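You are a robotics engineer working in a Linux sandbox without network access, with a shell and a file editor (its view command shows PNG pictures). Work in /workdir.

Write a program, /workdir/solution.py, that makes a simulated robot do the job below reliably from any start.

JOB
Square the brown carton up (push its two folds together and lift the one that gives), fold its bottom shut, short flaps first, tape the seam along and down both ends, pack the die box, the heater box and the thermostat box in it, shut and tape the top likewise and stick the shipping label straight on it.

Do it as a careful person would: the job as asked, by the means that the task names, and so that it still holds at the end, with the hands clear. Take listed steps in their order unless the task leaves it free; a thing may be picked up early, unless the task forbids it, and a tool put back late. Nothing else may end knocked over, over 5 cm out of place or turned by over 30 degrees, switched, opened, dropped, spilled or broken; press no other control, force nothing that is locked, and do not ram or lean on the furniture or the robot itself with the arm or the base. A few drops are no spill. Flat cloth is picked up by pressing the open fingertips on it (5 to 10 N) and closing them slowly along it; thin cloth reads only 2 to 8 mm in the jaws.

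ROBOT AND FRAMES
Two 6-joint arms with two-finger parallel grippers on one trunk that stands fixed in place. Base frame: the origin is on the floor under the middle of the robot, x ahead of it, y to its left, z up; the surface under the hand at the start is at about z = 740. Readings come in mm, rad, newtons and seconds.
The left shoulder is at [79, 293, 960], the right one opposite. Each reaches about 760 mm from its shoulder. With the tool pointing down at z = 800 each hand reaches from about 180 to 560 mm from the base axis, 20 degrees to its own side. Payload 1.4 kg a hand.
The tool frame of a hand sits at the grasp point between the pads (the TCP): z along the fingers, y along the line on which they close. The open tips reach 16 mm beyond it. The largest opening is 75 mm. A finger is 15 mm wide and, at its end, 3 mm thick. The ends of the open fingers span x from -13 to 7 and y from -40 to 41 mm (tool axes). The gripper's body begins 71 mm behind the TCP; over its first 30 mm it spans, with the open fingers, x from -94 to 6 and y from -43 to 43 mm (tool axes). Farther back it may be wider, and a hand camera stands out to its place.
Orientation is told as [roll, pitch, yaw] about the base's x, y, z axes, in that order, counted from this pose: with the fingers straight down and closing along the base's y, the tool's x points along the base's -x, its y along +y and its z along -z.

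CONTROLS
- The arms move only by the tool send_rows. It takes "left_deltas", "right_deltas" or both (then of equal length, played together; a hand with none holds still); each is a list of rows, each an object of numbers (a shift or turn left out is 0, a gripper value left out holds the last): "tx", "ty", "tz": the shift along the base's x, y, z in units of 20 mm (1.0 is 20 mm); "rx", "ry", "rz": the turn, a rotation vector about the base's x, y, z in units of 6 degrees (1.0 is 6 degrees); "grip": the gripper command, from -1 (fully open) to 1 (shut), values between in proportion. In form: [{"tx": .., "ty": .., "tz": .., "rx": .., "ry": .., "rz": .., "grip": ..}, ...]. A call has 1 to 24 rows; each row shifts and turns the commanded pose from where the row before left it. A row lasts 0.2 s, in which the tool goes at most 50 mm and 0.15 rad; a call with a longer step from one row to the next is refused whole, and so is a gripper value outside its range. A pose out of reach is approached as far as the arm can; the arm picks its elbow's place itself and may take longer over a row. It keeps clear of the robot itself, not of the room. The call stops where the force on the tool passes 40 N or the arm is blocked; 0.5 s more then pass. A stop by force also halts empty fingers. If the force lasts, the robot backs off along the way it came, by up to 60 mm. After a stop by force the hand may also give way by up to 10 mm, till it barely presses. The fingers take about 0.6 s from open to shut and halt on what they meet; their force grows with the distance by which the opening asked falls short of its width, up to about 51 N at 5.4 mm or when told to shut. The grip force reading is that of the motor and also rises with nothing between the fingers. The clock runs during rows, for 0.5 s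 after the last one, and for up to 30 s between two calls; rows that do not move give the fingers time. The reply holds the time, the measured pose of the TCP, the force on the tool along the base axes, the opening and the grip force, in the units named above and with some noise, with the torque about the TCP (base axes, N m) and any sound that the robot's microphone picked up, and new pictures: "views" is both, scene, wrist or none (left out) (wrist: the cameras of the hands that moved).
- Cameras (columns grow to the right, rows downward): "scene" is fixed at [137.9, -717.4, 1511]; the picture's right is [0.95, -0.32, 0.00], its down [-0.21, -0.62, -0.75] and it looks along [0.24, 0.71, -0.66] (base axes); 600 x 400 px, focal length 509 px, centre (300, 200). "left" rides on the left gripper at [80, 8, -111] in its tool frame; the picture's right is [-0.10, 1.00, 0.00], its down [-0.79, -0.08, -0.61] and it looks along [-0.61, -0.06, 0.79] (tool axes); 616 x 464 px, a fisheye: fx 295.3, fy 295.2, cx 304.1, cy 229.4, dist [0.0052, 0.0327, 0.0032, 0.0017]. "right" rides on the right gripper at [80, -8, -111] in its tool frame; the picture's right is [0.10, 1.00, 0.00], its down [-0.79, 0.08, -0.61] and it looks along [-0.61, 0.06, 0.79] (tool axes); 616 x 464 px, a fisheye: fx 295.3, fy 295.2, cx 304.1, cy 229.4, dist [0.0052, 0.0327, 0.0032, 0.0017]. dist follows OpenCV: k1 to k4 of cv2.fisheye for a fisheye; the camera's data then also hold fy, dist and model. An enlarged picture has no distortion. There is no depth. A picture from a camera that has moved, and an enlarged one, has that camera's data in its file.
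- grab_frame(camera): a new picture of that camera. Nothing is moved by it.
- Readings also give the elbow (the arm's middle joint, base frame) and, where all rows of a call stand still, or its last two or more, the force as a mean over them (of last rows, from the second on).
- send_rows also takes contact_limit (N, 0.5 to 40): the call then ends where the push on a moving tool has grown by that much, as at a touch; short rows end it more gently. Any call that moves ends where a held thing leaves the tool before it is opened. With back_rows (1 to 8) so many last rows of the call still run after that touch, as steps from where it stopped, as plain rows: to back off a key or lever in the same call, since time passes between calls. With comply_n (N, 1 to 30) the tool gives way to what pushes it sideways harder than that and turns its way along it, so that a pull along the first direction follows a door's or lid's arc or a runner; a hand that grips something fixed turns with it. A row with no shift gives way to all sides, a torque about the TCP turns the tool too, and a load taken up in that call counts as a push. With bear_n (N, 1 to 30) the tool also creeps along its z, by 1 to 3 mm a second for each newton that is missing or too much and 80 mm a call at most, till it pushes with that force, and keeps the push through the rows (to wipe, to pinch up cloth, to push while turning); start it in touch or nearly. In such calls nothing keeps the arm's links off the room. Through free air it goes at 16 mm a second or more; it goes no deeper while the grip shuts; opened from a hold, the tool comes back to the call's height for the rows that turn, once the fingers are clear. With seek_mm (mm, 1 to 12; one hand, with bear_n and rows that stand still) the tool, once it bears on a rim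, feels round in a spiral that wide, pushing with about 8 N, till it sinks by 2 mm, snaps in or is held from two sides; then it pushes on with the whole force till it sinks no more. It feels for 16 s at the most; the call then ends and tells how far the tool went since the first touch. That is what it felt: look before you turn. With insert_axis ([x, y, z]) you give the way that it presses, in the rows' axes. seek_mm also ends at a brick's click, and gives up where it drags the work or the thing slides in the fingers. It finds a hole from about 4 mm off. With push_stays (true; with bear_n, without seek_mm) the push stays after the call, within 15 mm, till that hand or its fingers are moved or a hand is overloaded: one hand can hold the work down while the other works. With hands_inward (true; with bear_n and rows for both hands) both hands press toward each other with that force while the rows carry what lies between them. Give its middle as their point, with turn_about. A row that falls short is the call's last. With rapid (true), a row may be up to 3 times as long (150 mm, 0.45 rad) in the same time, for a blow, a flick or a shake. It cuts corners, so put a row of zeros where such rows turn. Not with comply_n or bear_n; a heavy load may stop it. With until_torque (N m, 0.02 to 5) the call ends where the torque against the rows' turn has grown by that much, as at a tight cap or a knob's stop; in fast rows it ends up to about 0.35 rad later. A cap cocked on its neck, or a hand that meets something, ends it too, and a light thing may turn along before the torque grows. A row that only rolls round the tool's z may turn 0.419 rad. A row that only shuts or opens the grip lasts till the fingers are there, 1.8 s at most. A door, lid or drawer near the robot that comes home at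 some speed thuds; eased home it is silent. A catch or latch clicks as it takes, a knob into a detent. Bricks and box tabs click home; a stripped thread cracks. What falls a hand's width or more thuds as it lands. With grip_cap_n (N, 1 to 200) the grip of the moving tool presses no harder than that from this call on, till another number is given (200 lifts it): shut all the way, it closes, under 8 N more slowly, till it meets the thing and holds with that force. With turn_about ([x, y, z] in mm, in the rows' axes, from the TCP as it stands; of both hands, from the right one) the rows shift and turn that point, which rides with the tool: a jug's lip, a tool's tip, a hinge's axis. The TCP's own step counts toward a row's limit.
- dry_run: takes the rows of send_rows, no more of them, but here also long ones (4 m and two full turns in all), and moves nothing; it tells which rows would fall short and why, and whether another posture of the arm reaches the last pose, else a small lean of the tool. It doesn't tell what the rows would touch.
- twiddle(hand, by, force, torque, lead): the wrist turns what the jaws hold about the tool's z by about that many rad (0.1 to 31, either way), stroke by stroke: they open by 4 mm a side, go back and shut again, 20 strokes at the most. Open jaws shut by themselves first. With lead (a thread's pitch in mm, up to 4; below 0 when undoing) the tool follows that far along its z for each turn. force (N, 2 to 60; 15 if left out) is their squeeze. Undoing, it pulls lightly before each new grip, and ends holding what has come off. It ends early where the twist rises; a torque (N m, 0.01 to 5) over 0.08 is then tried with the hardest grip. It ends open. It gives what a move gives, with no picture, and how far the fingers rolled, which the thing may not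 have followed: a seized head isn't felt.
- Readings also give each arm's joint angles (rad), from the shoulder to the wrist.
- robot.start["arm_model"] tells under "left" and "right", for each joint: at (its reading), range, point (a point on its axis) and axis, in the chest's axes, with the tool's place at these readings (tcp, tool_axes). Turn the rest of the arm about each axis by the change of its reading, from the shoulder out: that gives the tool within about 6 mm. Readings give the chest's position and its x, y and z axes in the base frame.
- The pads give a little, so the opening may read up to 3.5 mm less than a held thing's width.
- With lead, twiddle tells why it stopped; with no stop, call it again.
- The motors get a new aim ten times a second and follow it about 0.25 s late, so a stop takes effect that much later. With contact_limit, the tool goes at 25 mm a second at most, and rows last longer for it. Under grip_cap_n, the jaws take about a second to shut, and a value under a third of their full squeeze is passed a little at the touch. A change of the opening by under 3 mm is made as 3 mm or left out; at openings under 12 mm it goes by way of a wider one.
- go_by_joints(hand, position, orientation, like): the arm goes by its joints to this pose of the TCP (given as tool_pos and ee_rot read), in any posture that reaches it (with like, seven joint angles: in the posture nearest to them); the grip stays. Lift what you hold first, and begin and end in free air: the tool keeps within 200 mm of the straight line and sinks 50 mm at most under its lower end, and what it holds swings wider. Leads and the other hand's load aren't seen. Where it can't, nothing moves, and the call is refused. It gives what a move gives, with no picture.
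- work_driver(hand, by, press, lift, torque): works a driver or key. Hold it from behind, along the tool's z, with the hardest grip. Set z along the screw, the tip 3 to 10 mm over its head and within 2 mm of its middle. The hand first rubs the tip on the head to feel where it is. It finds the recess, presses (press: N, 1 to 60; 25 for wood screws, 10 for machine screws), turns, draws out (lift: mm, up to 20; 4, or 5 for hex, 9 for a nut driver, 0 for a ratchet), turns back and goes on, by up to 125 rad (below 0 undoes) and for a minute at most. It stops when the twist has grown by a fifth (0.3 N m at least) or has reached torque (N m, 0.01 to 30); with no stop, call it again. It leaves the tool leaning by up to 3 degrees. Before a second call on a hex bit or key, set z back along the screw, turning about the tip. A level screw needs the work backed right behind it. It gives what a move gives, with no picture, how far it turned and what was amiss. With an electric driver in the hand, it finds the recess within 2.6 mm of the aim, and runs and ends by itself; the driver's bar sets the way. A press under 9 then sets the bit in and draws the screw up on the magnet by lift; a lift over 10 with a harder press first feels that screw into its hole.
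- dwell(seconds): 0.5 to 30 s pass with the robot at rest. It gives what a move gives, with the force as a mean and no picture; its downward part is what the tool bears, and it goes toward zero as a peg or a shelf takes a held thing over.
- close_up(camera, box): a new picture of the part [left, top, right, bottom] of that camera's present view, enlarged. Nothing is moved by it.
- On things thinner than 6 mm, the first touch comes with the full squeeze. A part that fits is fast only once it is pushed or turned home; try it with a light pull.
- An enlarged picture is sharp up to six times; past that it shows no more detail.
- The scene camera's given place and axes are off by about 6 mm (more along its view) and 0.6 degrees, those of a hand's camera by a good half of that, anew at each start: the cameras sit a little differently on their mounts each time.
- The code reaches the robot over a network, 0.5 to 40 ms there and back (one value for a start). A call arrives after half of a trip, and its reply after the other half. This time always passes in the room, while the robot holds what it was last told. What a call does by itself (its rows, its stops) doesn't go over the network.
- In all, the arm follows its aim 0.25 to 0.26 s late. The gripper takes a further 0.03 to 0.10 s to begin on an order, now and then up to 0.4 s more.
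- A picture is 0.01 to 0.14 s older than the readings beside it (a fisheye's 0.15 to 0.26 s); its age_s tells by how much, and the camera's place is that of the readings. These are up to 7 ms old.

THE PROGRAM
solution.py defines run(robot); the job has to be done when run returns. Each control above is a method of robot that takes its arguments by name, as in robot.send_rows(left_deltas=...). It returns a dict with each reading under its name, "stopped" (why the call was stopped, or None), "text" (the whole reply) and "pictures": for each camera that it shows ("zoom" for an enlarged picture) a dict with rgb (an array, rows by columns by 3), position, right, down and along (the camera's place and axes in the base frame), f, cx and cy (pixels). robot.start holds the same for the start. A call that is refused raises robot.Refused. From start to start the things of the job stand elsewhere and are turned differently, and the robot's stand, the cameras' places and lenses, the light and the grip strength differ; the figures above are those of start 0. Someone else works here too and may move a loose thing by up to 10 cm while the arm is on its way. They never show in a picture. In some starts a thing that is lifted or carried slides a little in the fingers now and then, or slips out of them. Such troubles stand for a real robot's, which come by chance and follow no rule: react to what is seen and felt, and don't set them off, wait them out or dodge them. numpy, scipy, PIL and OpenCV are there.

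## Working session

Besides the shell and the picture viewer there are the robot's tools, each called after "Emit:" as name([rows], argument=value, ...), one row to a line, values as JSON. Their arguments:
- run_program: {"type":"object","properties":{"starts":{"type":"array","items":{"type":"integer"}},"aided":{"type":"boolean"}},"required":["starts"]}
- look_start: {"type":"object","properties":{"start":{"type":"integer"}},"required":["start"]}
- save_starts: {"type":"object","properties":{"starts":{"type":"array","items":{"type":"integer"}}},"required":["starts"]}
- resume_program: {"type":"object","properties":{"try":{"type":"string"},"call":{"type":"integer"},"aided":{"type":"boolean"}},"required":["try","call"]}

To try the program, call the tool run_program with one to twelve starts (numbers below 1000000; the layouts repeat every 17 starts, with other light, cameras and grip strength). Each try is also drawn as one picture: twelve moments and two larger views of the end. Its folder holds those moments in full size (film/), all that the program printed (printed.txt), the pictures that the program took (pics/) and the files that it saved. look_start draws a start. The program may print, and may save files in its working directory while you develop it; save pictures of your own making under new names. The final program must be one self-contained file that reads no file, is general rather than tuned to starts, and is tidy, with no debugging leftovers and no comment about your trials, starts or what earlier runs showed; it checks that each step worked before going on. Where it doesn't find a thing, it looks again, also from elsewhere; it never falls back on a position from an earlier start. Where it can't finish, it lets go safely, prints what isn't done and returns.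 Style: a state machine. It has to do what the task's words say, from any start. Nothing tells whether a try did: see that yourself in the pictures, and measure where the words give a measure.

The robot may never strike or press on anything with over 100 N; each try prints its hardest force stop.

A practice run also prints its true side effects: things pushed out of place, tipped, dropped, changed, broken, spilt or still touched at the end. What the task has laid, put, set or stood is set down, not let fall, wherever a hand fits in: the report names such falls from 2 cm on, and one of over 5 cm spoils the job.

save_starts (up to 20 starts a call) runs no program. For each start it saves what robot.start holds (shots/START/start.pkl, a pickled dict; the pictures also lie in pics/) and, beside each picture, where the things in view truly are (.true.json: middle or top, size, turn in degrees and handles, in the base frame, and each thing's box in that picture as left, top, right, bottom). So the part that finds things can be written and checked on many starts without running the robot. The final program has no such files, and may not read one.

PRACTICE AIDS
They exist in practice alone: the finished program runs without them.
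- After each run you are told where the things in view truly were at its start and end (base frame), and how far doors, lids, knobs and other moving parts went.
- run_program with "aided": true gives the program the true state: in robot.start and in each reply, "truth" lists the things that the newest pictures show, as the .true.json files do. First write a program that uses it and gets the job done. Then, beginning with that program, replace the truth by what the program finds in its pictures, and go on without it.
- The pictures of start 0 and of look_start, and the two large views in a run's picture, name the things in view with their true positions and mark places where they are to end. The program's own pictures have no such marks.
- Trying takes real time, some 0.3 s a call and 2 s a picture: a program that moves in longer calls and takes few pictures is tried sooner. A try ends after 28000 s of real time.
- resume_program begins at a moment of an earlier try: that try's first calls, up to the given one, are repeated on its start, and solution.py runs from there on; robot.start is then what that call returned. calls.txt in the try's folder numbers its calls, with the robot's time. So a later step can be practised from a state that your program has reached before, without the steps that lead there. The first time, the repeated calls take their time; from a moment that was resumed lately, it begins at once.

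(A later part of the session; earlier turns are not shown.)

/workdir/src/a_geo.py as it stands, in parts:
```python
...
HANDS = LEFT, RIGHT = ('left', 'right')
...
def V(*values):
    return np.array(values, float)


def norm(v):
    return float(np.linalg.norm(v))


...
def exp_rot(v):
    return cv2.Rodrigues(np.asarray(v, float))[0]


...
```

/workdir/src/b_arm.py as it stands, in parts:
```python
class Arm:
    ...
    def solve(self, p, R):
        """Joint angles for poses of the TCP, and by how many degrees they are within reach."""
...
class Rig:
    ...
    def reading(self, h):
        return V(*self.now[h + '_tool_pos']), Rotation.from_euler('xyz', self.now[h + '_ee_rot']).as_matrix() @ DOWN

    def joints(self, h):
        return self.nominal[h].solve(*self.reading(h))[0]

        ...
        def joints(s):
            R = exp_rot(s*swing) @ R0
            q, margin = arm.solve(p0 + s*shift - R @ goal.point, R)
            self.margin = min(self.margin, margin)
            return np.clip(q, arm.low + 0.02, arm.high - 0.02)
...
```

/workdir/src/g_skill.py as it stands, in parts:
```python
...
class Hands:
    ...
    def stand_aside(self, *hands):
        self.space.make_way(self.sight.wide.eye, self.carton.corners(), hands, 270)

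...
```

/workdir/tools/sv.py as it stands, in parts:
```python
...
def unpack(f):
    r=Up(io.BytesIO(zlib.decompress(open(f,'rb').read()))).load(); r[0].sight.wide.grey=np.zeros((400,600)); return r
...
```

Emit:
run_program(starts=[17,37,38,39,40,41,42,43], aided=true)

```text
start 17: the program ran to its end; ended at 1460 s after 927 calls; force stops 0; side effects: none; picture: runs/114_start17/film.png
truly, at the start (base frame, mm): brown carton middle [304.0, -127.0, 742.0], turned -30.0 degrees; die box middle [359.0, 264.0, 760.0], turned -163.0 degrees; brown carton inside top [281.0, -166.0, 813.0], turned -30.0 degrees; heater box middle [245.0, 66.0, 758.0], turned -157.0 degrees; thermostat box middle [384.0, 99.0, 759.0], turned -127.0 degrees; shipping label middle [517.0, 127.0, 815.0], turned -104.0 degrees; brown carton left wall middle [278.0, -112.0, 748.0], turned to 2.0 degrees (shut 90.0, open 0.0); brown carton left top flap middle [320.0, -41.0, 748.0], turned to 0.0 degrees (shut 90.0, open 0.0); brown carton front top flap middle [348.0, -53.0, 742.0], turned to 0.0 degrees (shut 90.0, open 0.0); brown carton left bottom flap middle [236.0, -183.0, 748.0], turned to 0.0 degrees (shut 90.0, open 0.0); brown carton front bottom flap middle [260.0, -202.0, 742.0], turned to 0.0 degrees (shut 90.0, open 0.0); brown carton back wall middle [425.0, -198.0, 751.0], turned to 178.0 degrees (shut 90.0, open 0.0); brown carton back top flap middle [468.0, -124.0, 751.0], turned to 0.0 degrees (shut 90.0, open 0.0); brown carton back bottom flap middle [381.0, -272.0, 751.0], turned to 0.0 degrees (shut 90.0, open 0.0); label feeder middle [542.0, 121.0, 777.0], turned -104.0 degrees; red tape gun middle [414.0, -441.0, 769.0], turned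 30.0 degrees
truly, at the end (base frame, mm): brown carton middle [464.0, -122.0, 792.0], turned -90.0 degrees; shipping label middle [367.0, -127.0, 845.0], turned 179.0 degrees; red tape gun middle [418.0, -440.0, 769.0], turned 30.0 degrees; brown carton right wall middle [391.0, -224.0, 792.0], turned to 89.1 degrees (shut 90.0, open 0.0); brown carton right top flap middle [391.0, -189.0, 839.0], turned to 89.9 degrees (shut 90.0, open 0.0); brown carton back top flap middle [356.0, -123.0, 843.0], turned to 90.0 degrees (shut 90.0, open 0.0); brown carton back wall middle [320.0, -123.0, 792.0], turned to 90.9 degrees (shut 90.0, open 0.0); brown carton front top flap middle [428.0, -121.0, 843.0], turned to 90.2 degrees (shut 90.0, open 0.0); brown carton back bottom flap middle [356.0, -123.0, 742.0], turned to 90.0 degrees (shut 90.0, open 0.0); leaflet middle [699.0, -225.0, 873.0], turned -90.0 degrees; brown carton left top flap middle [392.0, -56.0, 839.0], turned to 89.9 degrees (shut 90.0, open 0.0); brown carton left bottom flap middle [392.0, -56.0, 745.0], turned to 89.7 degrees (shut 90.0, open 0.0)
truly, parts that move: brown carton left wall turns from 90 (shut) to 0 (open) degrees: 2 at the start, 2 to 135 on the way, 89.1 at the end; brown carton left top flap turns from 90 (shut) to 0 (open) degrees: 0 at the start, 0 to 138.5 on the way, 89.9 at the end; brown carton front top flap turns from 90 (shut) to 0 (open) degrees: 0 at the start, -1.9 to 90.4 on the way, 90.2 at the end; brown carton left bottom flap turns from 90 (shut) to 0 (open) degrees: 0 at the start, 0 to 141.3 on the way, 89.7 at the end; brown carton front bottom flap turns from 90 (shut) to 0 (open) degrees: 0 at the start, 0 to 90.4 on the way, 90 at the end; brown carton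 back wall turns from 90 (shut) to 0 (open) degrees: 178 at the start, 45 to 178 on the way, 90.9 at the end; brown carton back top flap turns from 90 (shut) to 0 (open) degrees: 0 at the start, -0.2 to 90.3 on the way, 90 at the end; brown carton back bottom flap turns from 90 (shut) to 0 (open) degrees: 0 at the start, -0.2 to 90.3 on the way, 90 at the end
make room: the left hand was stopped: stopped in row 1 (left hand): the held thing left the tool; the commanded pose is now the measured one
tape end: the right hand was stopped: stopped in row 6 (right hand): the held thing left the tool; the commanded pose is now the measured one
check tape: the tape isn't on the seam
The job is done.
calls 927 t 1460

start 37: the program ran to its end; ended at 1261 s after 823 calls; force stops 0; side effects: none; picture: runs/114_start37/film.png
truly, at the start (base frame, mm): die box middle [385.0, 81.0, 760.0], turned -60.0 degrees; brown carton inside top [324.0, -94.0, 813.0], turned -126.0 degrees; heater box middle [283.0, 313.0, 758.0], turned -129.0 degrees; thermostat box middle [363.0, 203.0, 759.0], turned -85.0 degrees; shipping label middle [493.0, 151.0, 815.0], turned -90.0 degrees; brown carton left bottom flap middle [311.0, -48.0, 748.0], turned to 0.0 degrees (shut 90.0, open 0.0); brown carton left wall middle [378.0, -96.0, 748.0], turned to 2.0 degrees (shut 90.0, open 0.0); brown carton front bottom flap middle [290.0, -70.0, 742.0], turned to 0.0 degrees (shut 90.0, open 0.0); brown carton left top flap middle [445.0, -144.0, 748.0], turned to 0.0 degrees (shut 90.0, open 0.0); brown carton front top flap middle [431.0, -171.0, 742.0], turned to 0.0 degrees (shut 90.0, open 0.0); brown carton back bottom flap middle [209.0, -184.0, 751.0],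 turned to 0.0 degrees (shut 90.0, open 0.0); brown carton back wall middle [279.0, -234.0, 751.0], turned to 178.0 degrees (shut 90.0, open 0.0); brown carton right wall middle [262.0, -259.0, 744.0], turned to 2.0 degrees (shut 90.0, open 0.0); brown carton back top flap middle [349.0, -284.0, 751.0], turned to 0.0 degrees (shut 90.0, open 0.0); brown carton right top flap middle [329.0, -307.0, 744.0], turned to -0.0 degrees (shut 90.0, open 0.0); label feeder middle [519.0, 151.0, 777.0], turned -90.0 degrees
truly, at the end (base frame, mm): brown carton middle [453.0, -99.0, 792.0], turned -67.0 degrees; shipping label middle [360.0, -139.0, 845.0], turned -158.0 degrees; red tape gun middle [450.0, -455.0, 769.0], turned -1.0 degrees; label feeder middle [520.0, 151.0, 777.0], turned -90.0 degrees; brown carton right wall middle [428.0, -222.0, 792.0], turned to 89.0 degrees (shut 90.0, open 0.0); brown carton right top flap middle [413.0, -190.0, 839.0], turned to 90.0 degrees (shut 90.0, open 0.0); brown carton back top flap middle [355.0, -144.0, 843.0], turned to 90.3 degrees (shut 90.0, open 0.0)
truly, parts that move: brown carton left bottom flap turns from 90 (shut) to 0 (open) degrees: 0 at the start, 0 to 141.1 on the way, 89.7 at the end; brown carton left wall turns from 90 (shut) to 0 (open) degrees: 2 at the start, 2 to 135 on the way, 89 at the end; brown carton front bottom flap turns from 90 (shut) to 0 (open) degrees: 0 at the start, 0 to 90.3 on the way, 90 at the end; brown carton left top flap turns from 90 (shut) to 0 (open) degrees: 0 at the start, 0 to 138.3 on the way, 90 at the end; brown carton front top flap turns from 90 (shut) to 0 (open) degrees: 0 at the start, -2 to 90.4 on the way, 90.3 at the end; brown carton back bottom flap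 turns from 90 (shut) to 0 (open) degrees: 0 at the start, 0 to 90.3 on the way, 90 at the end; brown carton back wall turns from 90 (shut) to 0 (open) degrees: 178 at the start, 45 to 178 on the way, 91 at the end; brown carton right wall turns from 90 (shut) to 0 (open) degrees: 2 at the start, 2 to 135 on the way, 89 at the end
The job is done.
calls 823 t 1262

start 38: the program ran to its end; ended at 1258 s after 802 calls; force stops 0; side effects: none; picture: runs/114_start38/film.png
truly, at the start (base frame, mm): brown carton middle [420.0, -60.0, 742.0], turned -78.0 degrees; die box middle [342.0, 129.0, 760.0], turned -169.0 degrees; brown carton inside top [377.0, -69.0, 813.0], turned -78.0 degrees; heater box middle [417.0, 369.0, 758.0], turned -17.0 degrees; thermostat box middle [333.0, 237.0, 759.0], turned 17.0 degrees; shipping label middle [516.0, 141.0, 815.0], turned -75.0 degrees; brown carton left bottom flap middle [334.0, -47.0, 748.0], turned to 0.0 degrees (shut 90.0, open 0.0); brown carton front bottom flap middle [336.0, -78.0, 742.0], turned to 0.0 degrees (shut 90.0, open 0.0); brown carton left wall middle [414.0, -31.0, 748.0], turned to 2.0 degrees (shut 90.0, open 0.0); label feeder middle [541.0, 148.0, 777.0], turned -75.0 degrees; brown carton back bottom flap middle [364.0, -215.0, 751.0], turned to 0.0 degrees (shut 90.0, open 0.0); brown carton left top flap middle [495.0, -14.0, 748.0], turned to 0.0 degrees (shut 90.0, open 0.0); brown carton back wall middle [449.0, -197.0, 751.0], turned to 178.0 degrees (shut 90.0, open 0.0); brown carton front top flap middle [505.0, -43.0, 742.0], turned to 0.0 degrees (shut 90.0, open 0.0); brown carton back top flap middle [533.0, -180.0, 751.0], turned to 0.0 degrees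 (shut 90.0, open 0.0); red tape gun middle [432.0, -399.0, 769.0], turned 32.0 degrees
truly, at the end (base frame, mm): brown carton middle [455.0, -73.0, 792.0], turned -51.0 degrees; shipping label middle [382.0, -137.0, 845.0], turned -143.0 degrees; red tape gun middle [438.0, -396.0, 769.0], turned 32.0 degrees; brown carton right wall middle [463.0, -198.0, 792.0], turned to 88.9 degrees (shut 90.0, open 0.0); brown carton right top flap middle [440.0, -171.0, 839.0], turned to 89.9 degrees (shut 90.0, open 0.0); label feeder middle [541.0, 148.0, 777.0], turned -75.0 degrees; brown carton back wall middle [344.0, -165.0, 792.0], turned to 91.1 degrees (shut 90.0, open 0.0); brown carton back top flap middle [372.0, -142.0, 843.0], turned to 90.0 degrees (shut 90.0, open 0.0); brown carton left top flap middle [358.0, -67.0, 839.0], turned to 89.9 degrees (shut 90.0, open 0.0); brown carton back bottom flap middle [372.0, -142.0, 742.0], turned to 90.0 degrees (shut 90.0, open 0.0); brown carton front top flap middle [427.0, -95.0, 843.0], turned to 90.2 degrees (shut 90.0, open 0.0); brown carton left wall middle [336.0, -39.0, 792.0], turned to 88.9 degrees (shut 90.0, open 0.0); brown carton left bottom flap middle [358.0, -67.0, 745.0], turned to 89.7 degrees (shut 90.0, open 0.0)
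truly, parts that move: brown carton left bottom flap turns from 90 (shut) to 0 (open) degrees: 0 at the start, 0 to 141.2 on the way, 89.7 at the end; brown carton front bottom flap turns from 90 (shut) to 0 (open) degrees: 0 at the start, 0 to 90.4 on the way, 90 at the end; brown carton left wall turns from 90 (shut) to 0 (open) degrees: 2 at the start, 2 to 135 on the way, 88.9 at the end; brown carton back bottom flap turns from 90 (shut) to 0 (open) degrees: 0 at the start, -0.1 to 90.3 on the way, 90 at the end; brown carton left top flap turns from 90 (shut) to 0 (open) degrees: 0 at the start, 0 to 138.6 on the way, 89.9 at the end; brown carton back wall turns from 90 (shut) to 0 (open) degrees: 178 at the start, 45 to 178 on the way, 91.1 at the end; brown carton front top flap turns from 90 (shut) to 0 (open) degrees: 0 at the start, -5.8 to 90.4 on the way, 90.2 at the end; brown carton back top flap turns from 90 (shut) to 0 (open) degrees: 0 at the start, 0 to 90.4 on the way, 90 at the end
fold long flap: the flap doesn't go down
The job is done.
calls 802 t 1258

start 39: the program ran to its end; ended at 1338 s after 874 calls; force stops 0; side effects: none; picture: runs/114_start39/film.png
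truly, at the start (base frame, mm): brown carton middle [368.0, -143.0, 742.0], turned -84.0 degrees; die box middle [306.0, 45.0, 760.0], turned 86.0 degrees; brown carton inside top [323.0, -148.0, 813.0], turned -84.0 degrees; heater box middle [243.0, 207.0, 758.0], turned 63.0 degrees; thermostat box middle [463.0, 58.0, 759.0], turned -14.0 degrees; shipping label middle [462.0, 190.0, 815.0], turned -101.0 degrees; brown carton back wall middle [383.0, -282.0, 751.0], turned to 178.0 degrees (shut 90.0, open 0.0); brown carton back bottom flap middle [298.0, -291.0, 751.0], turned to 0.0 degrees (shut 90.0, open 0.0); brown carton back top flap middle [469.0, -272.0, 751.0], turned to 0.0 degrees (shut 90.0, open 0.0); brown carton left wall middle [364.0, -113.0, 748.0], turned to 2.0 degrees (shut 90.0, open 0.0); brown carton front bottom flap middle [282.0, -152.0, 742.0], turned to 0.0 degrees (shut 90.0, open 0.0); brown carton front top flap middle [453.0, -133.0, 742.0], turned to 0.0 degrees (shut 90.0, open 0.0); brown carton left bottom flap middle [282.0, -122.0, 748.0], turned to 0.0 degrees (shut 90.0, open 0.0); brown carton left top flap middle [446.0, -103.0, 748.0], turned to 0.0 degrees (shut 90.0, open 0.0); label feeder middle [488.0, 185.0, 777.0], turned -101.0 degrees; leaflet middle [716.0, -250.0, 873.0], turned -87.0 degrees
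truly, at the end (base frame, mm): brown carton middle [456.0, -93.0, 792.0], turned -67.0 degrees; shipping label middle [367.0, -137.0, 845.0], turned -158.0 degrees; red tape gun middle [417.0, -548.0, 769.0], turned 17.0 degrees; brown carton right wall middle [430.0, -216.0, 792.0], turned to 88.8 degrees (shut 90.0, open 0.0); label feeder middle [488.0, 185.0, 777.0], turned -101.0 degrees; brown carton right top flap middle [416.0, -183.0, 839.0], turned to 90.0 degrees (shut 90.0, open 0.0); brown carton left top flap middle [365.0, -61.0, 839.0], turned to 90.0 degrees (shut 90.0, open 0.0); brown carton back wall middle [325.0, -151.0, 792.0], turned to 91.2 degrees (shut 90.0, open 0.0); brown carton left wall middle [351.0, -28.0, 792.0], turned to 88.8 degrees (shut 90.0, open 0.0); brown carton back top flap middle [358.0, -137.0, 843.0], turned to 90.3 degrees (shut 90.0, open 0.0); brown carton front top flap middle [423.0, -107.0, 843.0], turned to 90.2 degrees (shut 90.0, open 0.0)
truly, parts that move: brown carton back wall turns from 90 (shut) to 0 (open) degrees: 178 at the start, 45 to 178 on the way, 91.2 at the end; brown carton back bottom flap turns from 90 (shut) to 0 (open) degrees: 0 at the start, 0 to 90.3 on the way, 90 at the end; brown carton back top flap turns from 90 (shut) to 0 (open) degrees: 0 at the start, 0 to 90.4 on the way, 90.3 at the end; brown carton left wall turns from 90 (shut) to 0 (open) degrees: 2 at the start, 2 to 135 on the way, 88.8 at the end; brown carton front bottom flap turns from 90 (shut) to 0 (open) degrees: 0 at the start, 0 to 90.4 on the way, 90 at the end; brown carton front top flap turns from 90 (shut) to 0 (open) degrees: 0 at the start, -0.9 to 90.4 on the way, 90.2 at the end; brown carton left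 bottom flap turns from 90 (shut) to 0 (open) degrees: 0 at the start, 0 to 141.6 on the way, 89.7 at the end; brown carton left top flap turns from 90 (shut) to 0 (open) degrees: 0 at the start, 0 to 138.5 on the way, 90 at the end
square up: the carton doesn't open
The job is done.
calls 874 t 1338

start 40: the program ran to its end; ended at 1311 s after 865 calls; force stops 0; side effects: none; picture: runs/114_start40/film.png
truly, at the start (base frame, mm): brown carton middle [443.0, -40.0, 742.0], turned -69.0 degrees; die box middle [438.0, 140.0, 760.0], turned -147.0 degrees; brown carton inside top [402.0, -55.0, 813.0], turned -69.0 degrees; heater box middle [418.0, 330.0, 758.0], turned -87.0 degrees; thermostat box middle [602.0, 91.0, 759.0], turned -126.0 degrees; shipping label middle [577.0, 272.0, 815.0], turned -53.0 degrees; brown carton left bottom flap middle [356.0, -41.0, 748.0], turned to 0.0 degrees (shut 90.0, open 0.0); brown carton front bottom flap middle [363.0, -70.0, 742.0], turned to 0.0 degrees (shut 90.0, open 0.0); brown carton left wall middle [433.0, -11.0, 748.0], turned to 2.0 degrees (shut 90.0, open 0.0); brown carton back bottom flap middle [412.0, -201.0, 751.0], turned to 0.0 degrees (shut 90.0, open 0.0); brown carton left top flap middle [510.0, 18.0, 748.0], turned to 0.0 degrees (shut 90.0, open 0.0); brown carton back wall middle [493.0, -171.0, 751.0], turned to 178.0 degrees (shut 90.0, open 0.0); brown carton front top flap middle [524.0, -9.0, 742.0], turned to 0.0 degrees (shut 90.0, open 0.0); label feeder middle [598.0, 288.0, 777.0], turned -53.0 degrees; brown carton back top flap middle [573.0, -140.0, 751.0], turned to 0.0 degrees (shut 90.0, open 0.0)
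truly, at the end (base frame, mm): brown carton middle [479.0, -89.0, 792.0], turned -67.0 degrees; shipping label middle [394.0, -133.0, 845.0], turned -157.0 degrees; red tape gun middle [533.0, -362.0, 769.0], turned 24.0 degrees; label feeder middle [598.0, 288.0, 777.0], turned -53.0 degrees
truly, parts that move: brown carton left bottom flap turns from 90 (shut) to 0 (open) degrees: 0 at the start, 0 to 142.1 on the way, 89.7 at the end; brown carton front bottom flap turns from 90 (shut) to 0 (open) degrees: 0 at the start, 0 to 90.4 on the way, 90 at the end; brown carton left wall turns from 90 (shut) to 0 (open) degrees: 2 at the start, 2 to 135 on the way, 88.8 at the end; brown carton back bottom flap turns from 90 (shut) to 0 (open) degrees: 0 at the start, -0.1 to 90.3 on the way, 90 at the end; brown carton left top flap turns from 90 (shut) to 0 (open) degrees: 0 at the start, 0 to 138.6 on the way, 89.9 at the end; brown carton back wall turns from 90 (shut) to 0 (open) degrees: 178 at the start, 45 to 178 on the way, 91.2 at the end; brown carton front top flap turns from 90 (shut) to 0 (open) degrees: 0 at the start, -3.1 to 90.4 on the way, 90.2 at the end; brown carton back top flap turns from 90 (shut) to 0 (open) degrees: 0 at the start, -0.5 to 90.4 on the way, 90.3 at the end
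square up: the fingers slip over the fold
square up: out of reach for the left arm
The job is done.
calls 865 t 1310

start 41: the program ran to its end; ended at 1337 s after 870 calls; force stops 0; side effects: none; picture: runs/114_start41/film.png
truly, at the start (base frame, mm): brown carton middle [395.0, -84.0, 742.0], turned -103.0 degrees; die box middle [309.0, 111.0, 760.0], turned -2.0 degrees; brown carton inside top [351.0, -74.0, 813.0], turned -103.0 degrees; heater box middle [246.0, 216.0, 758.0], turned -96.0 degrees; thermostat box middle [367.0, 236.0, 759.0], turned -125.0 degrees; shipping label middle [493.0, 194.0, 815.0], turned -114.0 degrees; brown carton left bottom flap middle [321.0, -36.0, 748.0], turned to 0.0 degrees (shut 90.0, open 0.0); brown carton front bottom flap middle [310.0, -65.0, 742.0], turned to 0.0 degrees (shut 90.0, open 0.0); label feeder middle [517.0, 184.0, 777.0], turned -114.0 degrees; brown carton left wall middle [401.0, -55.0, 748.0], turned to 2.0 degrees (shut 90.0, open 0.0); brown carton back bottom flap middle [280.0, -201.0, 751.0], turned to 0.0 degrees (shut 90.0, open 0.0); brown carton back wall middle [364.0, -220.0, 751.0], turned to 178.0 degrees (shut 90.0, open 0.0); brown carton left top flap middle [482.0, -73.0, 748.0], turned to 0.0 degrees (shut 90.0, open 0.0); brown carton front top flap middle [479.0, -103.0, 742.0], turned to 0.0 degrees (shut 90.0, open 0.0); brown carton back top flap middle [448.0, -239.0, 751.0], turned to 0.0 degrees (shut 90.0, open 0.0); leaflet middle [675.0, -159.0, 873.0], turned -77.0 degrees
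truly, at the end (base frame, mm): brown carton middle [463.0, -122.0, 792.0], turned -89.0 degrees; shipping label middle [365.0, -130.0, 845.0], turned 179.0 degrees; red tape gun middle [390.0, -509.0, 769.0], turned 13.0 degrees; brown carton right wall middle [393.0, -227.0, 792.0], turned to 89.0 degrees (shut 90.0, open 0.0); brown carton right top flap middle [392.0, -191.0, 839.0], turned to 90.0 degrees (shut 90.0, open 0.0); brown carton back top flap middle [355.0, -127.0, 843.0], turned to 90.3 degrees (shut 90.0, open 0.0); brown carton front top flap middle [427.0, -123.0, 843.0], turned to 90.2 degrees (shut 90.0, open 0.0); brown carton back wall middle [319.0, -127.0, 792.0], turned to 91.0 degrees (shut 90.0, open 0.0); brown carton left top flap middle [390.0, -59.0, 839.0], turned to 90.0 degrees (shut 90.0, open 0.0); leaflet middle [675.0, -159.0, 873.0], turned -77.0 degrees
truly, parts that move: brown carton left bottom flap turns from 90 (shut) to 0 (open) degrees: 0 at the start, 0 to 140.5 on the way, 89.7 at the end; brown carton front bottom flap turns from 90 (shut) to 0 (open) degrees: 0 at the start, 0 to 90.4 on the way, 90 at the end; brown carton left wall turns from 90 (shut) to 0 (open) degrees: 2 at the start, 2 to 135 on the way, 89 at the end; brown carton back bottom flap turns from 90 (shut) to 0 (open) degrees: 0 at the start, 0 to 90.3 on the way, 90 at the end; brown carton back wall turns from 90 (shut) to 0 (open) degrees: 178 at the start, 45 to 178 on the way, 91 at the end; brown carton left top flap turns from 90 (shut) to 0 (open) degrees: 0 at the start, 0 to 138.5 on the way, 90 at the end; brown carton front top flap turns from 90 (shut) to 0 (open) degrees: 0 at the start, -1.8 to 90.3 on the way, 90.2 at the end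; brown carton back top flap turns from 90 (shut) to 0 (open) degrees: 0 at the start, 0 to 90.3 on the way, 90.3 at the end
The job is done.
calls 870 t 1337

start 42: the program ran to its end; ended at 1293 s after 825 calls; force stops 0; side effects: none; picture: runs/114_start42/film.png
truly, at the start (base frame, mm): brown carton middle [412.0, -149.0, 742.0], turned -93.0 degrees; die box middle [450.0, 51.0, 760.0], turned 145.0 degrees; brown carton inside top [367.0, -146.0, 813.0], turned -93.0 degrees; heater box middle [411.0, 180.0, 758.0], turned 82.0 degrees; thermostat box middle [645.0, 18.0, 759.0], turned 116.0 degrees; shipping label middle [587.0, 185.0, 815.0], turned -90.0 degrees; brown carton left bottom flap middle [331.0, -114.0, 748.0], turned to 0.0 degrees (shut 90.0, open 0.0); brown carton front bottom flap middle [326.0, -144.0, 742.0], turned to 0.0 degrees (shut 90.0, open 0.0); brown carton left wall middle [413.0, -119.0, 748.0], turned to 2.0 degrees (shut 90.0, open 0.0); brown carton back bottom flap middle [317.0, -284.0, 751.0], turned to 0.0 degrees (shut 90.0, open 0.0); brown carton back wall middle [404.0, -289.0, 751.0], turned to 178.0 degrees (shut 90.0, open 0.0); brown carton left top flap middle [496.0, -124.0, 748.0], turned to 0.0 degrees (shut 90.0, open 0.0); brown carton front top flap middle [498.0, -154.0, 742.0], turned to 0.0 degrees (shut 90.0, open 0.0); brown carton back top flap middle [490.0, -294.0, 751.0], turned to 0.0 degrees (shut 90.0, open 0.0); label feeder middle [613.0, 185.0, 777.0], turned -90.0 degrees; leaflet middle [794.0, -184.0, 873.0], turned -89.0 degrees
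truly, at the end (base frame, mm): brown carton middle [494.0, -120.0, 792.0], turned -90.0 degrees; shipping label middle [395.0, -128.0, 845.0], turned 180.0 degrees; red tape gun middle [538.0, -560.0, 769.0], turned 27.0 degrees; brown carton right wall middle [423.0, -223.0, 792.0], turned to 88.9 degrees (shut 90.0, open 0.0); brown carton right top flap middle [422.0, -188.0, 839.0], turned to 89.9 degrees (shut 90.0, open 0.0)
truly, parts that move: brown carton left bottom flap turns from 90 (shut) to 0 (open) degrees: 0 at the start, 0 to 142 on the way, 89.7 at the end; brown carton front bottom flap turns from 90 (shut) to 0 (open) degrees: 0 at the start, -0.5 to 90.4 on the way, 90 at the end; brown carton left wall turns from 90 (shut) to 0 (open) degrees: 2 at the start, 2 to 135 on the way, 88.9 at the end; brown carton back bottom flap turns from 90 (shut) to 0 (open) degrees: 0 at the start, -0.8 to 90.3 on the way, 90 at the end; brown carton back wall turns from 90 (shut) to 0 (open) degrees: 178 at the start, 45 to 178 on the way, 91.1 at the end; brown carton left top flap turns from 90 (shut) to 0 (open) degrees: 0 at the start, 0 to 138.3 on the way, 89.9 at the end; brown carton front top flap turns from 90 (shut) to 0 (open) degrees: 0 at the start, -1.5 to 90.4 on the way, 90.2 at the end; brown carton back top flap turns from 90 (shut) to 0 (open) degrees: 0 at the start, -1.3 to 90.3 on the way, 89.8 at the end
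The job is done.
calls 825 t 1293

start 43: the program ran to its end; ended at 1447 s after 909 calls; force stops 0; side effects: none; picture: runs/114_start43/film.png
truly, at the start (base frame, mm): brown carton middle [420.0, -150.0, 742.0], turned -98.0 degrees; die box middle [254.0, 74.0, 760.0], turned -20.0 degrees; brown carton inside top [376.0, -144.0, 813.0], turned -98.0 degrees; heater box middle [304.0, 228.0, 758.0], turned -44.0 degrees; thermostat box middle [379.0, 88.0, 759.0], turned 90.0 degrees; shipping label middle [468.0, 97.0, 815.0], turned -101.0 degrees; brown carton left bottom flap middle [343.0, -109.0, 748.0], turned to 0.0 degrees (shut 90.0, open 0.0); brown carton front bottom flap middle [335.0, -138.0, 742.0], turned to 0.0 degrees (shut 90.0, open 0.0); brown carton left wall middle [424.0, -120.0, 748.0], turned to 2.0 degrees (shut 90.0, open 0.0); brown carton back bottom flap middle [315.0, -276.0, 751.0], turned to 0.0 degrees (shut 90.0, open 0.0); label feeder middle [494.0, 92.0, 777.0], turned -101.0 degrees; brown carton back wall middle [400.0, -289.0, 751.0], turned to 178.0 degrees (shut 90.0, open 0.0); brown carton right bottom flap middle [315.0, -307.0, 744.0], turned to -0.0 degrees (shut 90.0, open 0.0); brown carton left top flap middle [506.0, -132.0, 748.0], turned to 0.0 degrees (shut 90.0, open 0.0); brown carton front top flap middle [506.0, -162.0, 742.0], turned to 0.0 degrees (shut 90.0, open 0.0); brown carton right wall middle [396.0, -319.0, 744.0], turned to 2.0 degrees (shut 90.0, open 0.0)
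truly, at the end (base frame, mm): brown carton middle [456.0, -96.0, 792.0], turned -67.0 degrees; shipping label middle [366.0, -140.0, 845.0], turned -158.0 degrees; label feeder middle [493.0, 92.0, 777.0], turned -102.0 degrees; red tape gun middle [399.0, -539.0, 769.0], turned 30.0 degrees; brown carton left top flap middle [365.0, -64.0, 839.0], turned to 89.9 degrees (shut 90.0, open 0.0); brown carton left wall middle [351.0, -32.0, 792.0], turned to 88.9 degrees (shut 90.0, open 0.0); brown carton front top flap middle [424.0, -110.0, 843.0], turned to 90.2 degrees (shut 90.0, open 0.0); brown carton back top flap middle [358.0, -141.0, 843.0], turned to 90.0 degrees (shut 90.0, open 0.0)
truly, parts that move: brown carton left bottom flap turns from 90 (shut) to 0 (open) degrees: 0 at the start, 0 to 142 on the way, 89.7 at the end; brown carton front bottom flap turns from 90 (shut) to 0 (open) degrees: 0 at the start, 0 to 90.4 on the way, 90 at the end; brown carton left wall turns from 90 (shut) to 0 (open) degrees: 2 at the start, 2 to 135 on the way, 88.9 at the end; brown carton back bottom flap turns from 90 (shut) to 0 (open) degrees: 0 at the start, 0 to 90.3 on the way, 90 at the end; brown carton back wall turns from 90 (shut) to 0 (open) degrees: 178 at the start, 45 to 178 on the way, 91.1 at the end; brown carton right bottom flap turns from 90 (shut) to 0 (open) degrees: -0 at the start, -0 to 139.6 on the way, 89.7 at the end; brown carton left top flap turns from 90 (shut) to 0 (open) degrees: 0 at the start, 0 to 138.3 on the way, 89.9 at the end; brown carton front top flap turns from 90 (shut) to 0 (open) degrees: 0 at the start, -1.3 to 90.4 on the way, 90.2 at the end
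make room: the hand doesn't get down to the thermostat box
check tape: the left and right hand was stopped: stopped in row 15 (right hand): the arm was blocked; the commanded pose is now the measured one
tape end: the right hand was stopped: stopped in row 13 (right hand): the held thing left the tool; the commanded pose is now the measured one
check tape: the tape isn't on the seam
The job is done.
calls 909 t 1447
```

```bash
cd /workdir && python - <<'E'
from PIL import Image
import numpy as np
ims=[np.array(Image.open(f'runs/114_start{s}/film.png').convert('RGB'))[600:1000] for s in (17,43)]
Image.fromarray(np.vstack(ims)).save('/tmp/m.png')
E
grep -n -B4 -A1 TROUBLE runs/114_start43/log.txt | cut -c1-210 | sed -n 1,40p
```

```text
46-   RECHECK thermostat box x=[380.  87.  91.] err=[ 0.7 -1.3  0.8] m1.00 s1.00 n47
47-[38] t65 grasp:1517<take:1536<move_box:1923<make_room | l [369 88 802] e[-1.2 1.1 -0.3] r0 F[-1 2 1] g75
48-[39] t67 grasp:1518<take:1536<move_box:1923<make_room | l [377 84 793] e[-2.7 -2.5 18.5] r1 F[-8 2 16] g75
49-[40] t68 grasp:1521<take:1536<move_box:1923<make_room | l [378 84 791] e[-1.7 -2.3 17.2] r1 F[-9 2 20] g75
50:TROUBLE the hand doesn't get down to the thermostat box ['make_room:1939', 'move_box:1923', 'take:1536', 'grasp:1522', 'expect:30']
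51-=== make_room call 40 t68
--
303-[247] t423 leave:1588<put:1582<tape_end:2155 | r [ 341 -633 829] e[ 4.3 -0.6 5.6] r2 F[ 1 1 -1] g52
304-=== check_tape call 247 t423
305-[248] TEXT ['stopped in row 15 (right hand): the arm was blocked; the commanded pose is now the measured one']
306-[248] t427 make_way:767<stand_aside:1292<check_tape:216 | l [ 355 189 1213] e[0 0 0] r0 F[ 0 0 -0] g70 | r [ 19 -835 1138] e[0 0 0] r0 F[ 0 1 -1] g52
307:TROUBLE the left and right hand was stopped: stopped in row 15 (right hand): the arm was blocked; the commanded pose is now the measured one ['check_tape:2160', 'stand_aside:1292', 'make_way:767', 'travel:7
308-=== check_tape call 248 t427
--
899-[729] t1140 take:1537<tape_end:2113 | r [ 371 -607 777] e[ -4 1.5 -15.3] r1 F[-0 0 -6] g22
900-[730] t1142 tape_end:2126 | l [350 -88 917] e[-2.8 -0.3 -3 ] r1 F[ 2 -3 -0] g0
901-[731] TEXT ['stopped in row 13 (right hand): the held thing left the tool; the commanded pose is now the measured one']
902-[731] t1146 tape_end:2126 | r [ 518 -435 977] e[0 0 0] r0 F[-0 1 -1] g0
903:TROUBLE the right hand was stopped: stopped in row 13 (right hand): the held thing left the tool; the commanded pose is now the measured one ['tape_end:2126', 'approach:736', 'travel:721', 'move:2412', 'mov
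904-=== ready_gun call 731 t1146
--
958-[777] t1252 make_way:767<stand_aside:1292<check_tape:216 | l [ 347 193 1212] e[-9.5 4.8 1.8] r1 F[ 0 -2 -2] g0 | r [ 53 -608 1214] e[-2.6 2.6 0.6] r1 F[ 1 -2 3] g52
959-[778] pic#171 scene C[441,-72,792]y-41t90
960-   LOCATE carton x=[ 394. -124. -221.   92.    0.    0.    0.    0.] err=?
961-   SHOWS 0.39
962:TROUBLE shows
963:TROUBLE the tape isn't on the seam ['check_tape:2163', 'expect:30']
964-=== tape_end call 778 t1252
```

View /tmp/m.png

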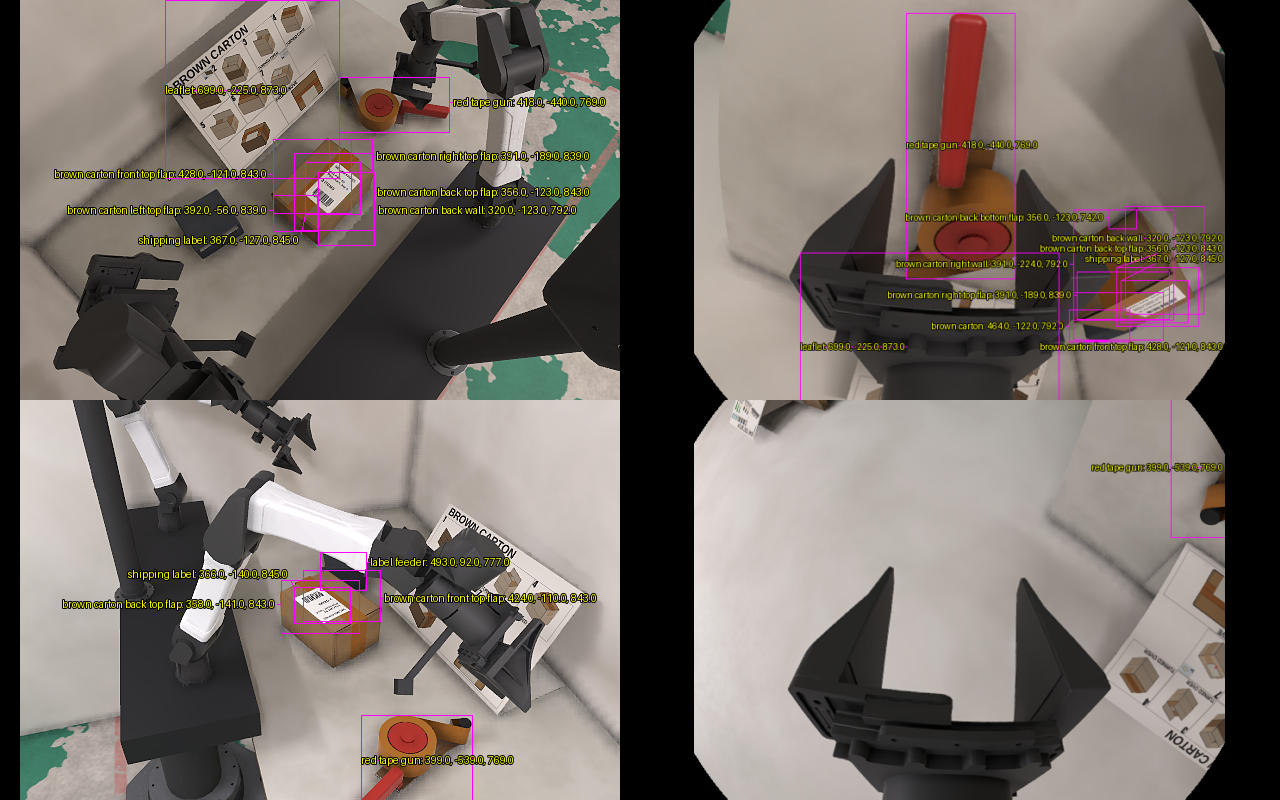

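```bash
cd /workdir && cat runs/114_*/off.txt runs/110_*/off.txt 2>/dev/null | awk '{split($3,a,":"); k=$2" "a[1]; n[k]++; if($4>m[k])m[k]=$4; b[k]+=$7} END{for(k in n) print k,n[k],m[k],b[k]}' | sort -k3 -n -r | head -12; grep -h -A1 "was blocked" runs/11[04]_*/log.txt | grep -v -E "TEXT|TROUBLE|===|^--" | cut -c1-170; sed -n '/^class Rig/,$p' src/b_arm.py
```

```text
left tape_end 300 99 0
right fold 186 72 0
left press 125 102 0
left fold 101 80 0
left clamp 76 64 1
right lift_fold 54 77 0
right tape_end 49 62 0
right clamp 29 59 0
left lift_fold 8 54 0
right put 3 59 0
left pack 3 57 0
right take 2 55 0
[548] t870 clamp:1354<shift_carton:1410<turn_carton:141 | l [321 -52 817] e[0 0 0] r0 F[-1 0 -0] g0 | r [ 460 -202 820] e[0 0 0] r0 F[ 0 -0 0] g0
[563] t892 clamp:1354<shift_carton:1410<turn_carton:141 | l [318 -49 815] e[0 0 0] r0 F[ 0 1 -1] g0 | r [ 459 -197 818] e[0 0 0] r0 F[ 1 -1 -0] g0
[686] t1073 clamp:1354<shift_carton:1410<tape_end:2096 | l [307 -51 813] e[0 0 0] r0 F[-1 0 0] g0 | r [ 450 -198 814] e[0 0 0] r0 F[ 1 -1 -0] g0
[248] t427 make_way:767<stand_aside:1292<check_tape:216 | l [ 355 189 1213] e[0 0 0] r0 F[ 0 0 -0] g70 | r [ 19 -835 1138] e[0 0 0] r0 F[ 0 1 -1] g52
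class Rig:
    """Both arms: turns goals into rows and keeps the readings."""

    def __init__(self, robot):
        self.robot, self.now, self.heard = robot, robot.start, ''
        self.arm, self.nominal = ({h: Arm(h, robot.start) for h in HANDS} for _ in range(2))
        self.sent, self.adrift, self.berth = {}, set(), 0
        for h in HANDS:
            self.rest(h)

    def rest(self, h):
        self.arm[h].rest(self.joints(h))
        self.sent[h] = self.reading(h)

    def realign(self):
        """After a stop the commanded pose isn't known for sure; a move by the joints, in free air, sets it anew."""
        for h in sorted(self.adrift):
            self.adrift.remove(h)
            p, R = self.sent[h]
            self.call('go_by_joints', hand=h, position=p.tolist(), orientation=Rotation.from_matrix(R @ DOWN).as_euler('xyz').tolist(),
                      like=list(self.now[h + '_joint angles']))
            self.arm[h].observe(self.joints(h))

    def call(self, name, **arguments):
        try:
            reply = getattr(self.robot, name)(**arguments)
        except self.robot.Refused as why:
            raise Trouble(f'the robot refused: {why}') from why
        if 'left_tool_pos' in reply:
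            self.now = reply
        self.heard += ''.join(line for line in reply['text'].split('\n') if line.startswith('heard'))
        return reply

    def reading(self, h):
        return V(*self.now[h + '_tool_pos']), Rotation.from_euler('xyz', self.now[h + '_ee_rot']).as_matrix() @ DOWN

    def joints(self, h):
        return self.nominal[h].solve(*self.reading(h))[0]

    def pose(self, h):
        return self.arm[h].pose(self.joints(h))

    def where(self, h, point=TIP):
        p, R = self.pose(h)
        return p + R @ point

    def wanted(self, h, point=TIP):
        p, R = self.arm[h].pose(self.arm[h].q)
        return p + R @ point, R

    def lag(self, h, point=TIP):
        return self.where(h, point) - self.wanted(h, point)[0]

    def balked(self, h, point):
        """Does something hold the hand back?"""
        lag = self.lag(h, point)
        return norm(lag) > 6 and self.force(h) @ unit(lag) > 11

    def force(self, h):
        return V(*self.now[h + '_contact_force'])

    def gap(self, h):
        return self.now[h + '_finger_gap']

    def leg(self, h, goal, speed, turn):
        """Number of rows to a goal, and the joints as a function of the share of the way."""
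        arm = self.arm[h]
        q0, (p0, R0) = arm.q, self.wanted(h, goal.point)
        if goal.q is not None:
            p, R = arm.pose(q0 + np.linspace(0, 1, 6)[:, None]*(goal.q - q0))
            way = np.linalg.norm(np.diff(p + R @ goal.point, axis=0), axis=1).max()*5
            swing = max(norm(log_rot(b @ a.T)) for a, b in zip(R, R[1:]))*5
            return max(way/speed, math.degrees(max(swing, np.abs(goal.q - q0).max()/1.5))/turn)/0.2, lambda s: q0 + s*(goal.q - q0)
        shift = np.zeros(3) if goal.at is None else goal.at - p0
        swing = np.zeros(3) if goal.R is None else log_rot(goal.R @ R0.T)

        def joints(s):
            R = exp_rot(s*swing) @ R0
            q, margin = arm.solve(p0 + s*shift - R @ goal.point, R)
            self.margin = min(self.margin, margin)
            return np.clip(q, arm.low + 0.02, arm.high - 0.02)
        return max(norm(shift)/speed, math.degrees(norm(swing))/turn)/0.2, joints

    def move(self, speed=230, turn=40, hold=0, settle=0, cap=None, **ways):
        """Moves the named hands through their goals, in step; with settle, till they are that near (mm)."""
        ways = {h: w if isinstance(w, list) else [w] for h, w in ways.items() if w}
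        rows = {h: [] for h in ways}
        self.margin = 90.0
        last = max(map(len, ways.values())) - 1
        for k in range(last + 1):
            goals = {h: w[min(k, len(w) - 1)] for h, w in ways.items()}
            legs = {h: self.leg(h, g, speed, turn) for h, g in goals.items()}
            length = max(leg[0] for leg in legs.values())
            head, tail = [0.5]*int(k == 0 and length > 1.5), [0.6, 0.25]*(k == last)
            steps = head + [1.0]*max(k < last, math.ceil(length - sum(head + tail) - 0.05)) + tail
            effort = {h: self.arm[h].effort for h in ways}
            for h, g in goals.items():
                self.arm[h].trim = self.arm[h].trim*g.touch
            for s in np.cumsum(steps)/sum(steps):
                aims = {}
                for h, g in goals.items():
                    arm, q = self.arm[h], legs[h][1](s)
                    wound = (1 - s)*effort[h] + s*arm.windup(q, g.push, g.point)
                    aims[h] = self.nominal[h].pose(arm.aim(q, wound, g.touch))
                self.add_rows(rows, aims, goals)
        self.send({h: r + [{'tx': 0.0}]*hold for h, r in rows.items()}, **({'grip_cap_n': cap} if cap else {}))
        free = [h for h, g in goals.items() if not (g.touch or self.balked(h, g.point))]
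        for h in goals:
            if h in free and h not in self.adrift:
                self.arm[h].observe(self.joints(h))
            self.arm[h].seen = self.joints(h)
        for _ in range(3*bool(settle)):
            off = {h: Goal(point=goals[h].point) for h in free if norm(self.lag(h, goals[h].point)) > settle}
            if off:
                self.move(**off)

    def steer(self, h, normals=(), point=TIP, gain=0.6):
        self.arm[h].steer(self.joints(h), normals, point, gain)

    def add_rows(self, rows, aims, goals):
        steps = {h: np.concatenate([(p - self.sent[h][0])/20, np.degrees(log_rot(R @ self.sent[h][1].T))/6])
                 for h, (p, R) in aims.items()}
        parts = math.ceil(max(max(norm(s[:3])/2.48, norm(s[3:])/1.42, 1e-6) for s in steps.values()))
        for h, step in steps.items():
            row = dict(zip(('tx', 'ty', 'tz', 'rx', 'ry', 'rz'), map(float, step/parts)))
            if goals[h].gap is not None:
                row['grip'] = float(np.clip(1 - goals[h].gap/37.5, -1, 1))
            rows[h] += [row]*parts
            self.sent[h] = aims[h]

    def send(self, rows, **options):
        for i in range(0, len(next(iter(rows.values()))), 24):
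            reply = self.call('send_rows', **{h + '_deltas': r[i:i + 24] for h, r in rows.items()}, **options)
            for h in HANDS:
                self.arm[h].gap = self.gap(h)
            if reply['stopped'] or 'out of reach' in reply['text']:
                for h in rows:
                    self.arm[h].restraint += 0.15*(f'({h} hand): the arm was blocked' in reply['text'] and self.arm[h].effort.any())
                    self.rest(h)
                self.adrift |= set(rows)
                self.berth += 6*("robot's body" in reply['text'])
                raise Trouble(f"the {' and '.join(rows)} hand was stopped: {reply['stopped'] or 'out of reach'}")
```

```bash
cd /workdir && sed -n 305,312p runs/114_start43/log.txt | cut -c1-200 | tail -4; cat > /tmp/r.py <<'E'
exec(open('/workdir/tools/sv.py').read())
job,st=unpack('runs/114_start43/ck_0247_check_tape.pkl'); S=job.space; rig=job.rig; h=RIGHT; print(job.sight.wide.eye, np.degrees(rig.arm[h].low),np.degrees(rig.arm[h].high))
def send(rows,**k):
    p=rig.reading(h)[0]; q0=rig.joints(h); R=rig.reading(h)[1]; P,RR=S0
    for i,r in enumerate(rows[h]):
        P=P+20*V(r['tx'],r['ty'],r['tz']); RR=exp_rot(np.radians(6*V(r['rx'],r['ry'],r['rz'])))@RR
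        if i%2==0 or 11<i<18: print(i+1,P.round(),np.degrees(rig.nominal[h].solve(P,RR)[0]).round(),round(20*norm(V(r['tx'],r['ty'],r['tz']))))
    raise SystemExit
S0=rig.sent[h]; rig.send=send
job.stand_aside(*HANDS)
E
python /tmp/r.py;  grep -h "make_way" runs/11[04]*/log.txt | grep -o "| r \[[^]]*\]" | tr -d '[]|r' | awk '{ if ($2<-700) print }' | sort -k2 -n | awk 'NR%12==1' | head
```

```text
[249] t429 back_off:1604<recover:1705 | l [ 359 136 1259] e[ 4.5 -3.3 -3.1] r1 F[ 0 1 -4] g70 | r [ 31 -754 1200] e[-1.3 0.7 5.4] r1 F[-1 -1 -0] g52
   REALIGN {'right', 'left'}
[252] t432 make_way:767<stand_aside:1292<check_tape:216 | l [ 356 185 1212] e[-0.1 0.3 0.7] r0 F[0 0 2] g70
[253] pic#56 scene C[339,-177,861]y-45t90 kb=90 lb=90 lw=87
[   75.6 -1103.9  1625.7] [-148.  -88.    2.  -88.    2. -118.] [173. 118. 175.  88. 178. 118.]
1 [ 315. -677.  847.] [-70.  53.  68.  62.  62.  60.] 22
3 [ 280. -728.  884.] [-75.  47.  66.  58.  66.  57.] 36
5 [ 237. -771.  928.] [-80.  42.  65.  54.  71.  55.] 38
7 [ 187. -806.  979.] [-84.  37.  63.  51.  75.  53.] 40
9 [ 132. -829. 1035.] [-89.  31.  62.  47.  79.  50.] 42
11 [  74. -840. 1098.] [-94.  26.  60.  44.  84.  48.] 43
13 [  16. -835. 1164.] [-99.  21.  59.  41.  88.  46.] 45
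14 [  -1. -830. 1185.] [-100.   19.   58.   39.   90.   45.] 27
15 [  -8. -828. 1193.] [-101.   18.   58.   39.   90.   45.] 11
   188 -843 1163
   300 -799 1177
```

```bash
cd /workdir
grep -h -B5 "hand doesn't get down" runs/11[04]*/log.txt runs/10[89]*/log.txt | grep -E "RECHECK|TROUBLE|pic#|grasp:15[12][0-9]" | cut -c1-170 | head -30; grep -l "hand doesn't get down" runs/11[04]*/log.txt runs/10[89]*/log.txt; sed -n 43,62p runs/114_start43/log.txt | cut -c1-150 | grep -E "pic#|grasp|LOC"; grep -n "^BOXES" -A2 src/c_things.py
```

```text
[37] pic#14 left C[420,-150,742]y-98t0
   RECHECK thermostat box x=[379.  85. -89.] err=[-0.2 -3.1  0.8] m1.00 s1.00 n44
[39] t63 grasp:1510<take:1528<move_box:1909<make_room | l [376 83 793] e[-3.2 -2.3 18.6] r1 F[-7 2 15] g75
[40] t64 grasp:1513<take:1528<move_box:1909<make_room | l [376 82 791] e[-2.5 -2.4 17.4] r1 F[-9 2 22] g75
TROUBLE the hand doesn't get down to the thermostat box ['make_room:1925', 'move_box:1909', 'take:1528', 'grasp:1514', 'expect:30']
[526] t824 grasp:1510<take:1528<pack:2211 | l [257 247 793] e[-0.2 -2.5 17.6] r1 F[ 1 -7 22] g69
[527] t825 grasp:1513<take:1528<pack:2211 | l [254 249 790] e[-3.1 -0.5 15.1] r2 F[ 2 -8 30] g69
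TROUBLE the hand doesn't get down to the heater box ['pack:2211', 'take:1528', 'grasp:1514', 'expect:30']
[37] pic#14 left C[420,-150,742]y-98t0
   RECHECK thermostat box x=[380.  87.  91.] err=[ 0.7 -1.3  0.8] m1.00 s1.00 n47
[38] t65 grasp:1517<take:1536<move_box:1923<make_room | l [369 88 802] e[-1.2 1.1 -0.3] r0 F[-1 2 1] g75
[39] t67 grasp:1518<take:1536<move_box:1923<make_room | l [377 84 793] e[-2.7 -2.5 18.5] r1 F[-8 2 16] g75
[40] t68 grasp:1521<take:1536<move_box:1923<make_room | l [378 84 791] e[-1.7 -2.3 17.2] r1 F[-9 2 20] g75
TROUBLE the hand doesn't get down to the thermostat box ['make_room:1939', 'move_box:1923', 'take:1536', 'grasp:1522', 'expect:30']
TROUBLE the hand doesn't get down to the die box ['pack:2203', 'take:1521', 'grasp:1507', 'expect:30']
[34] pic#14 left C[420,-150,742]y-98t0
   RECHECK thermostat box x=[379.  85. -89.] err=[ 0.3 -3.1  0.7] m1.00 s1.00 n43
TROUBLE the hand doesn't get down to the thermostat box ['make_room:1918', 'move_box:1902', 'take:1521', 'grasp:1507', 'expect:30']
runs/110_start26/log.txt
runs/110_start34/log.txt
runs/114_start43/log.txt
runs/109_start24/log.txt
runs/109_start26/log.txt
   LOCATE thermostat box x=[378.  93.  90.] err=[-1.4  5.1 -0.2]
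[36] t64 grasp:1515<take:1536<move_box:1923<make_room | l [359 96 825] e[-2.4 3.2 -0.4] r1 F[ 0 -0 2] g75
[37] pic#14 left C[420,-150,742]y-98t0
[38] t65 grasp:1517<take:1536<move_box:1923<make_room | l [369 88 802] e[-1.2 1.1 -0.3] r0 F[-1 2 1] g75
[39] t67 grasp:1518<take:1536<move_box:1923<make_room | l [377 84 793] e[-2.7 -2.5 18.5] r1 F[-8 2 16] g75
[40] t68 grasp:1521<take:1536<move_box:1923<make_room | l [378 84 791] e[-1.7 -2.3 17.2] r1 F[-9 2 20] g75
TROUBLE the hand doesn't get down to the thermostat box ['make_room:1939', 'move_box:1923', 'take:1536', 'grasp:1522', 'expect:30']
[42] pic#15 scene C[420,-150,742]y-98t0
   LOCATE thermostat box x=[382.  92.  89.] err=[-1.5  5.4 -0.7]
[43] t75 grasp:1515<take:1536<move_box:1923<make_room | l [364 92 825] e[-1.2 -0.5 -0.3] r0 F[-1 -1 2] g75
[44] pic#16 left C[420,-150,742]y-98t0
[45] t76 grasp:1517<take:1536<move_box:1923<make_room | l [376 90 801] e[ 0.2 1.2 -1.2] r0 F[-2 -0 1] g75
[46] t78 grasp:1518<take:1536<move_box:1923<make_room | l [381 89 779] e[-3.9 0 4.6] r0 F[-7 2 4] g75
[47] t81 grasp:1523<take:1536<move_box:1923<make_room | l [384 92 762] e[-5.3 3.6 3.4] r1 F[-7 3 7] g61
154:BOXES = {'heater box': ('white', 115, 46, 36), 'die box': ('green', 110, 52, 40), 'thermostat box': ('orange', 62, 46, 38)}
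155-GUN = [Block((-86.7, -18.5, 29), (127, 20, 29), 'red'), Block((36.4, 9.2, 29), (106, 106, 48), 'orange', hull=Block.RING),
156-       Block((36.4, 9.2, 54), (74, 74, 1), 'hub', hull=Block.RING), Block((141, -50, 29), (25, 25, 52), 'dark', hull=Block.RING),
```

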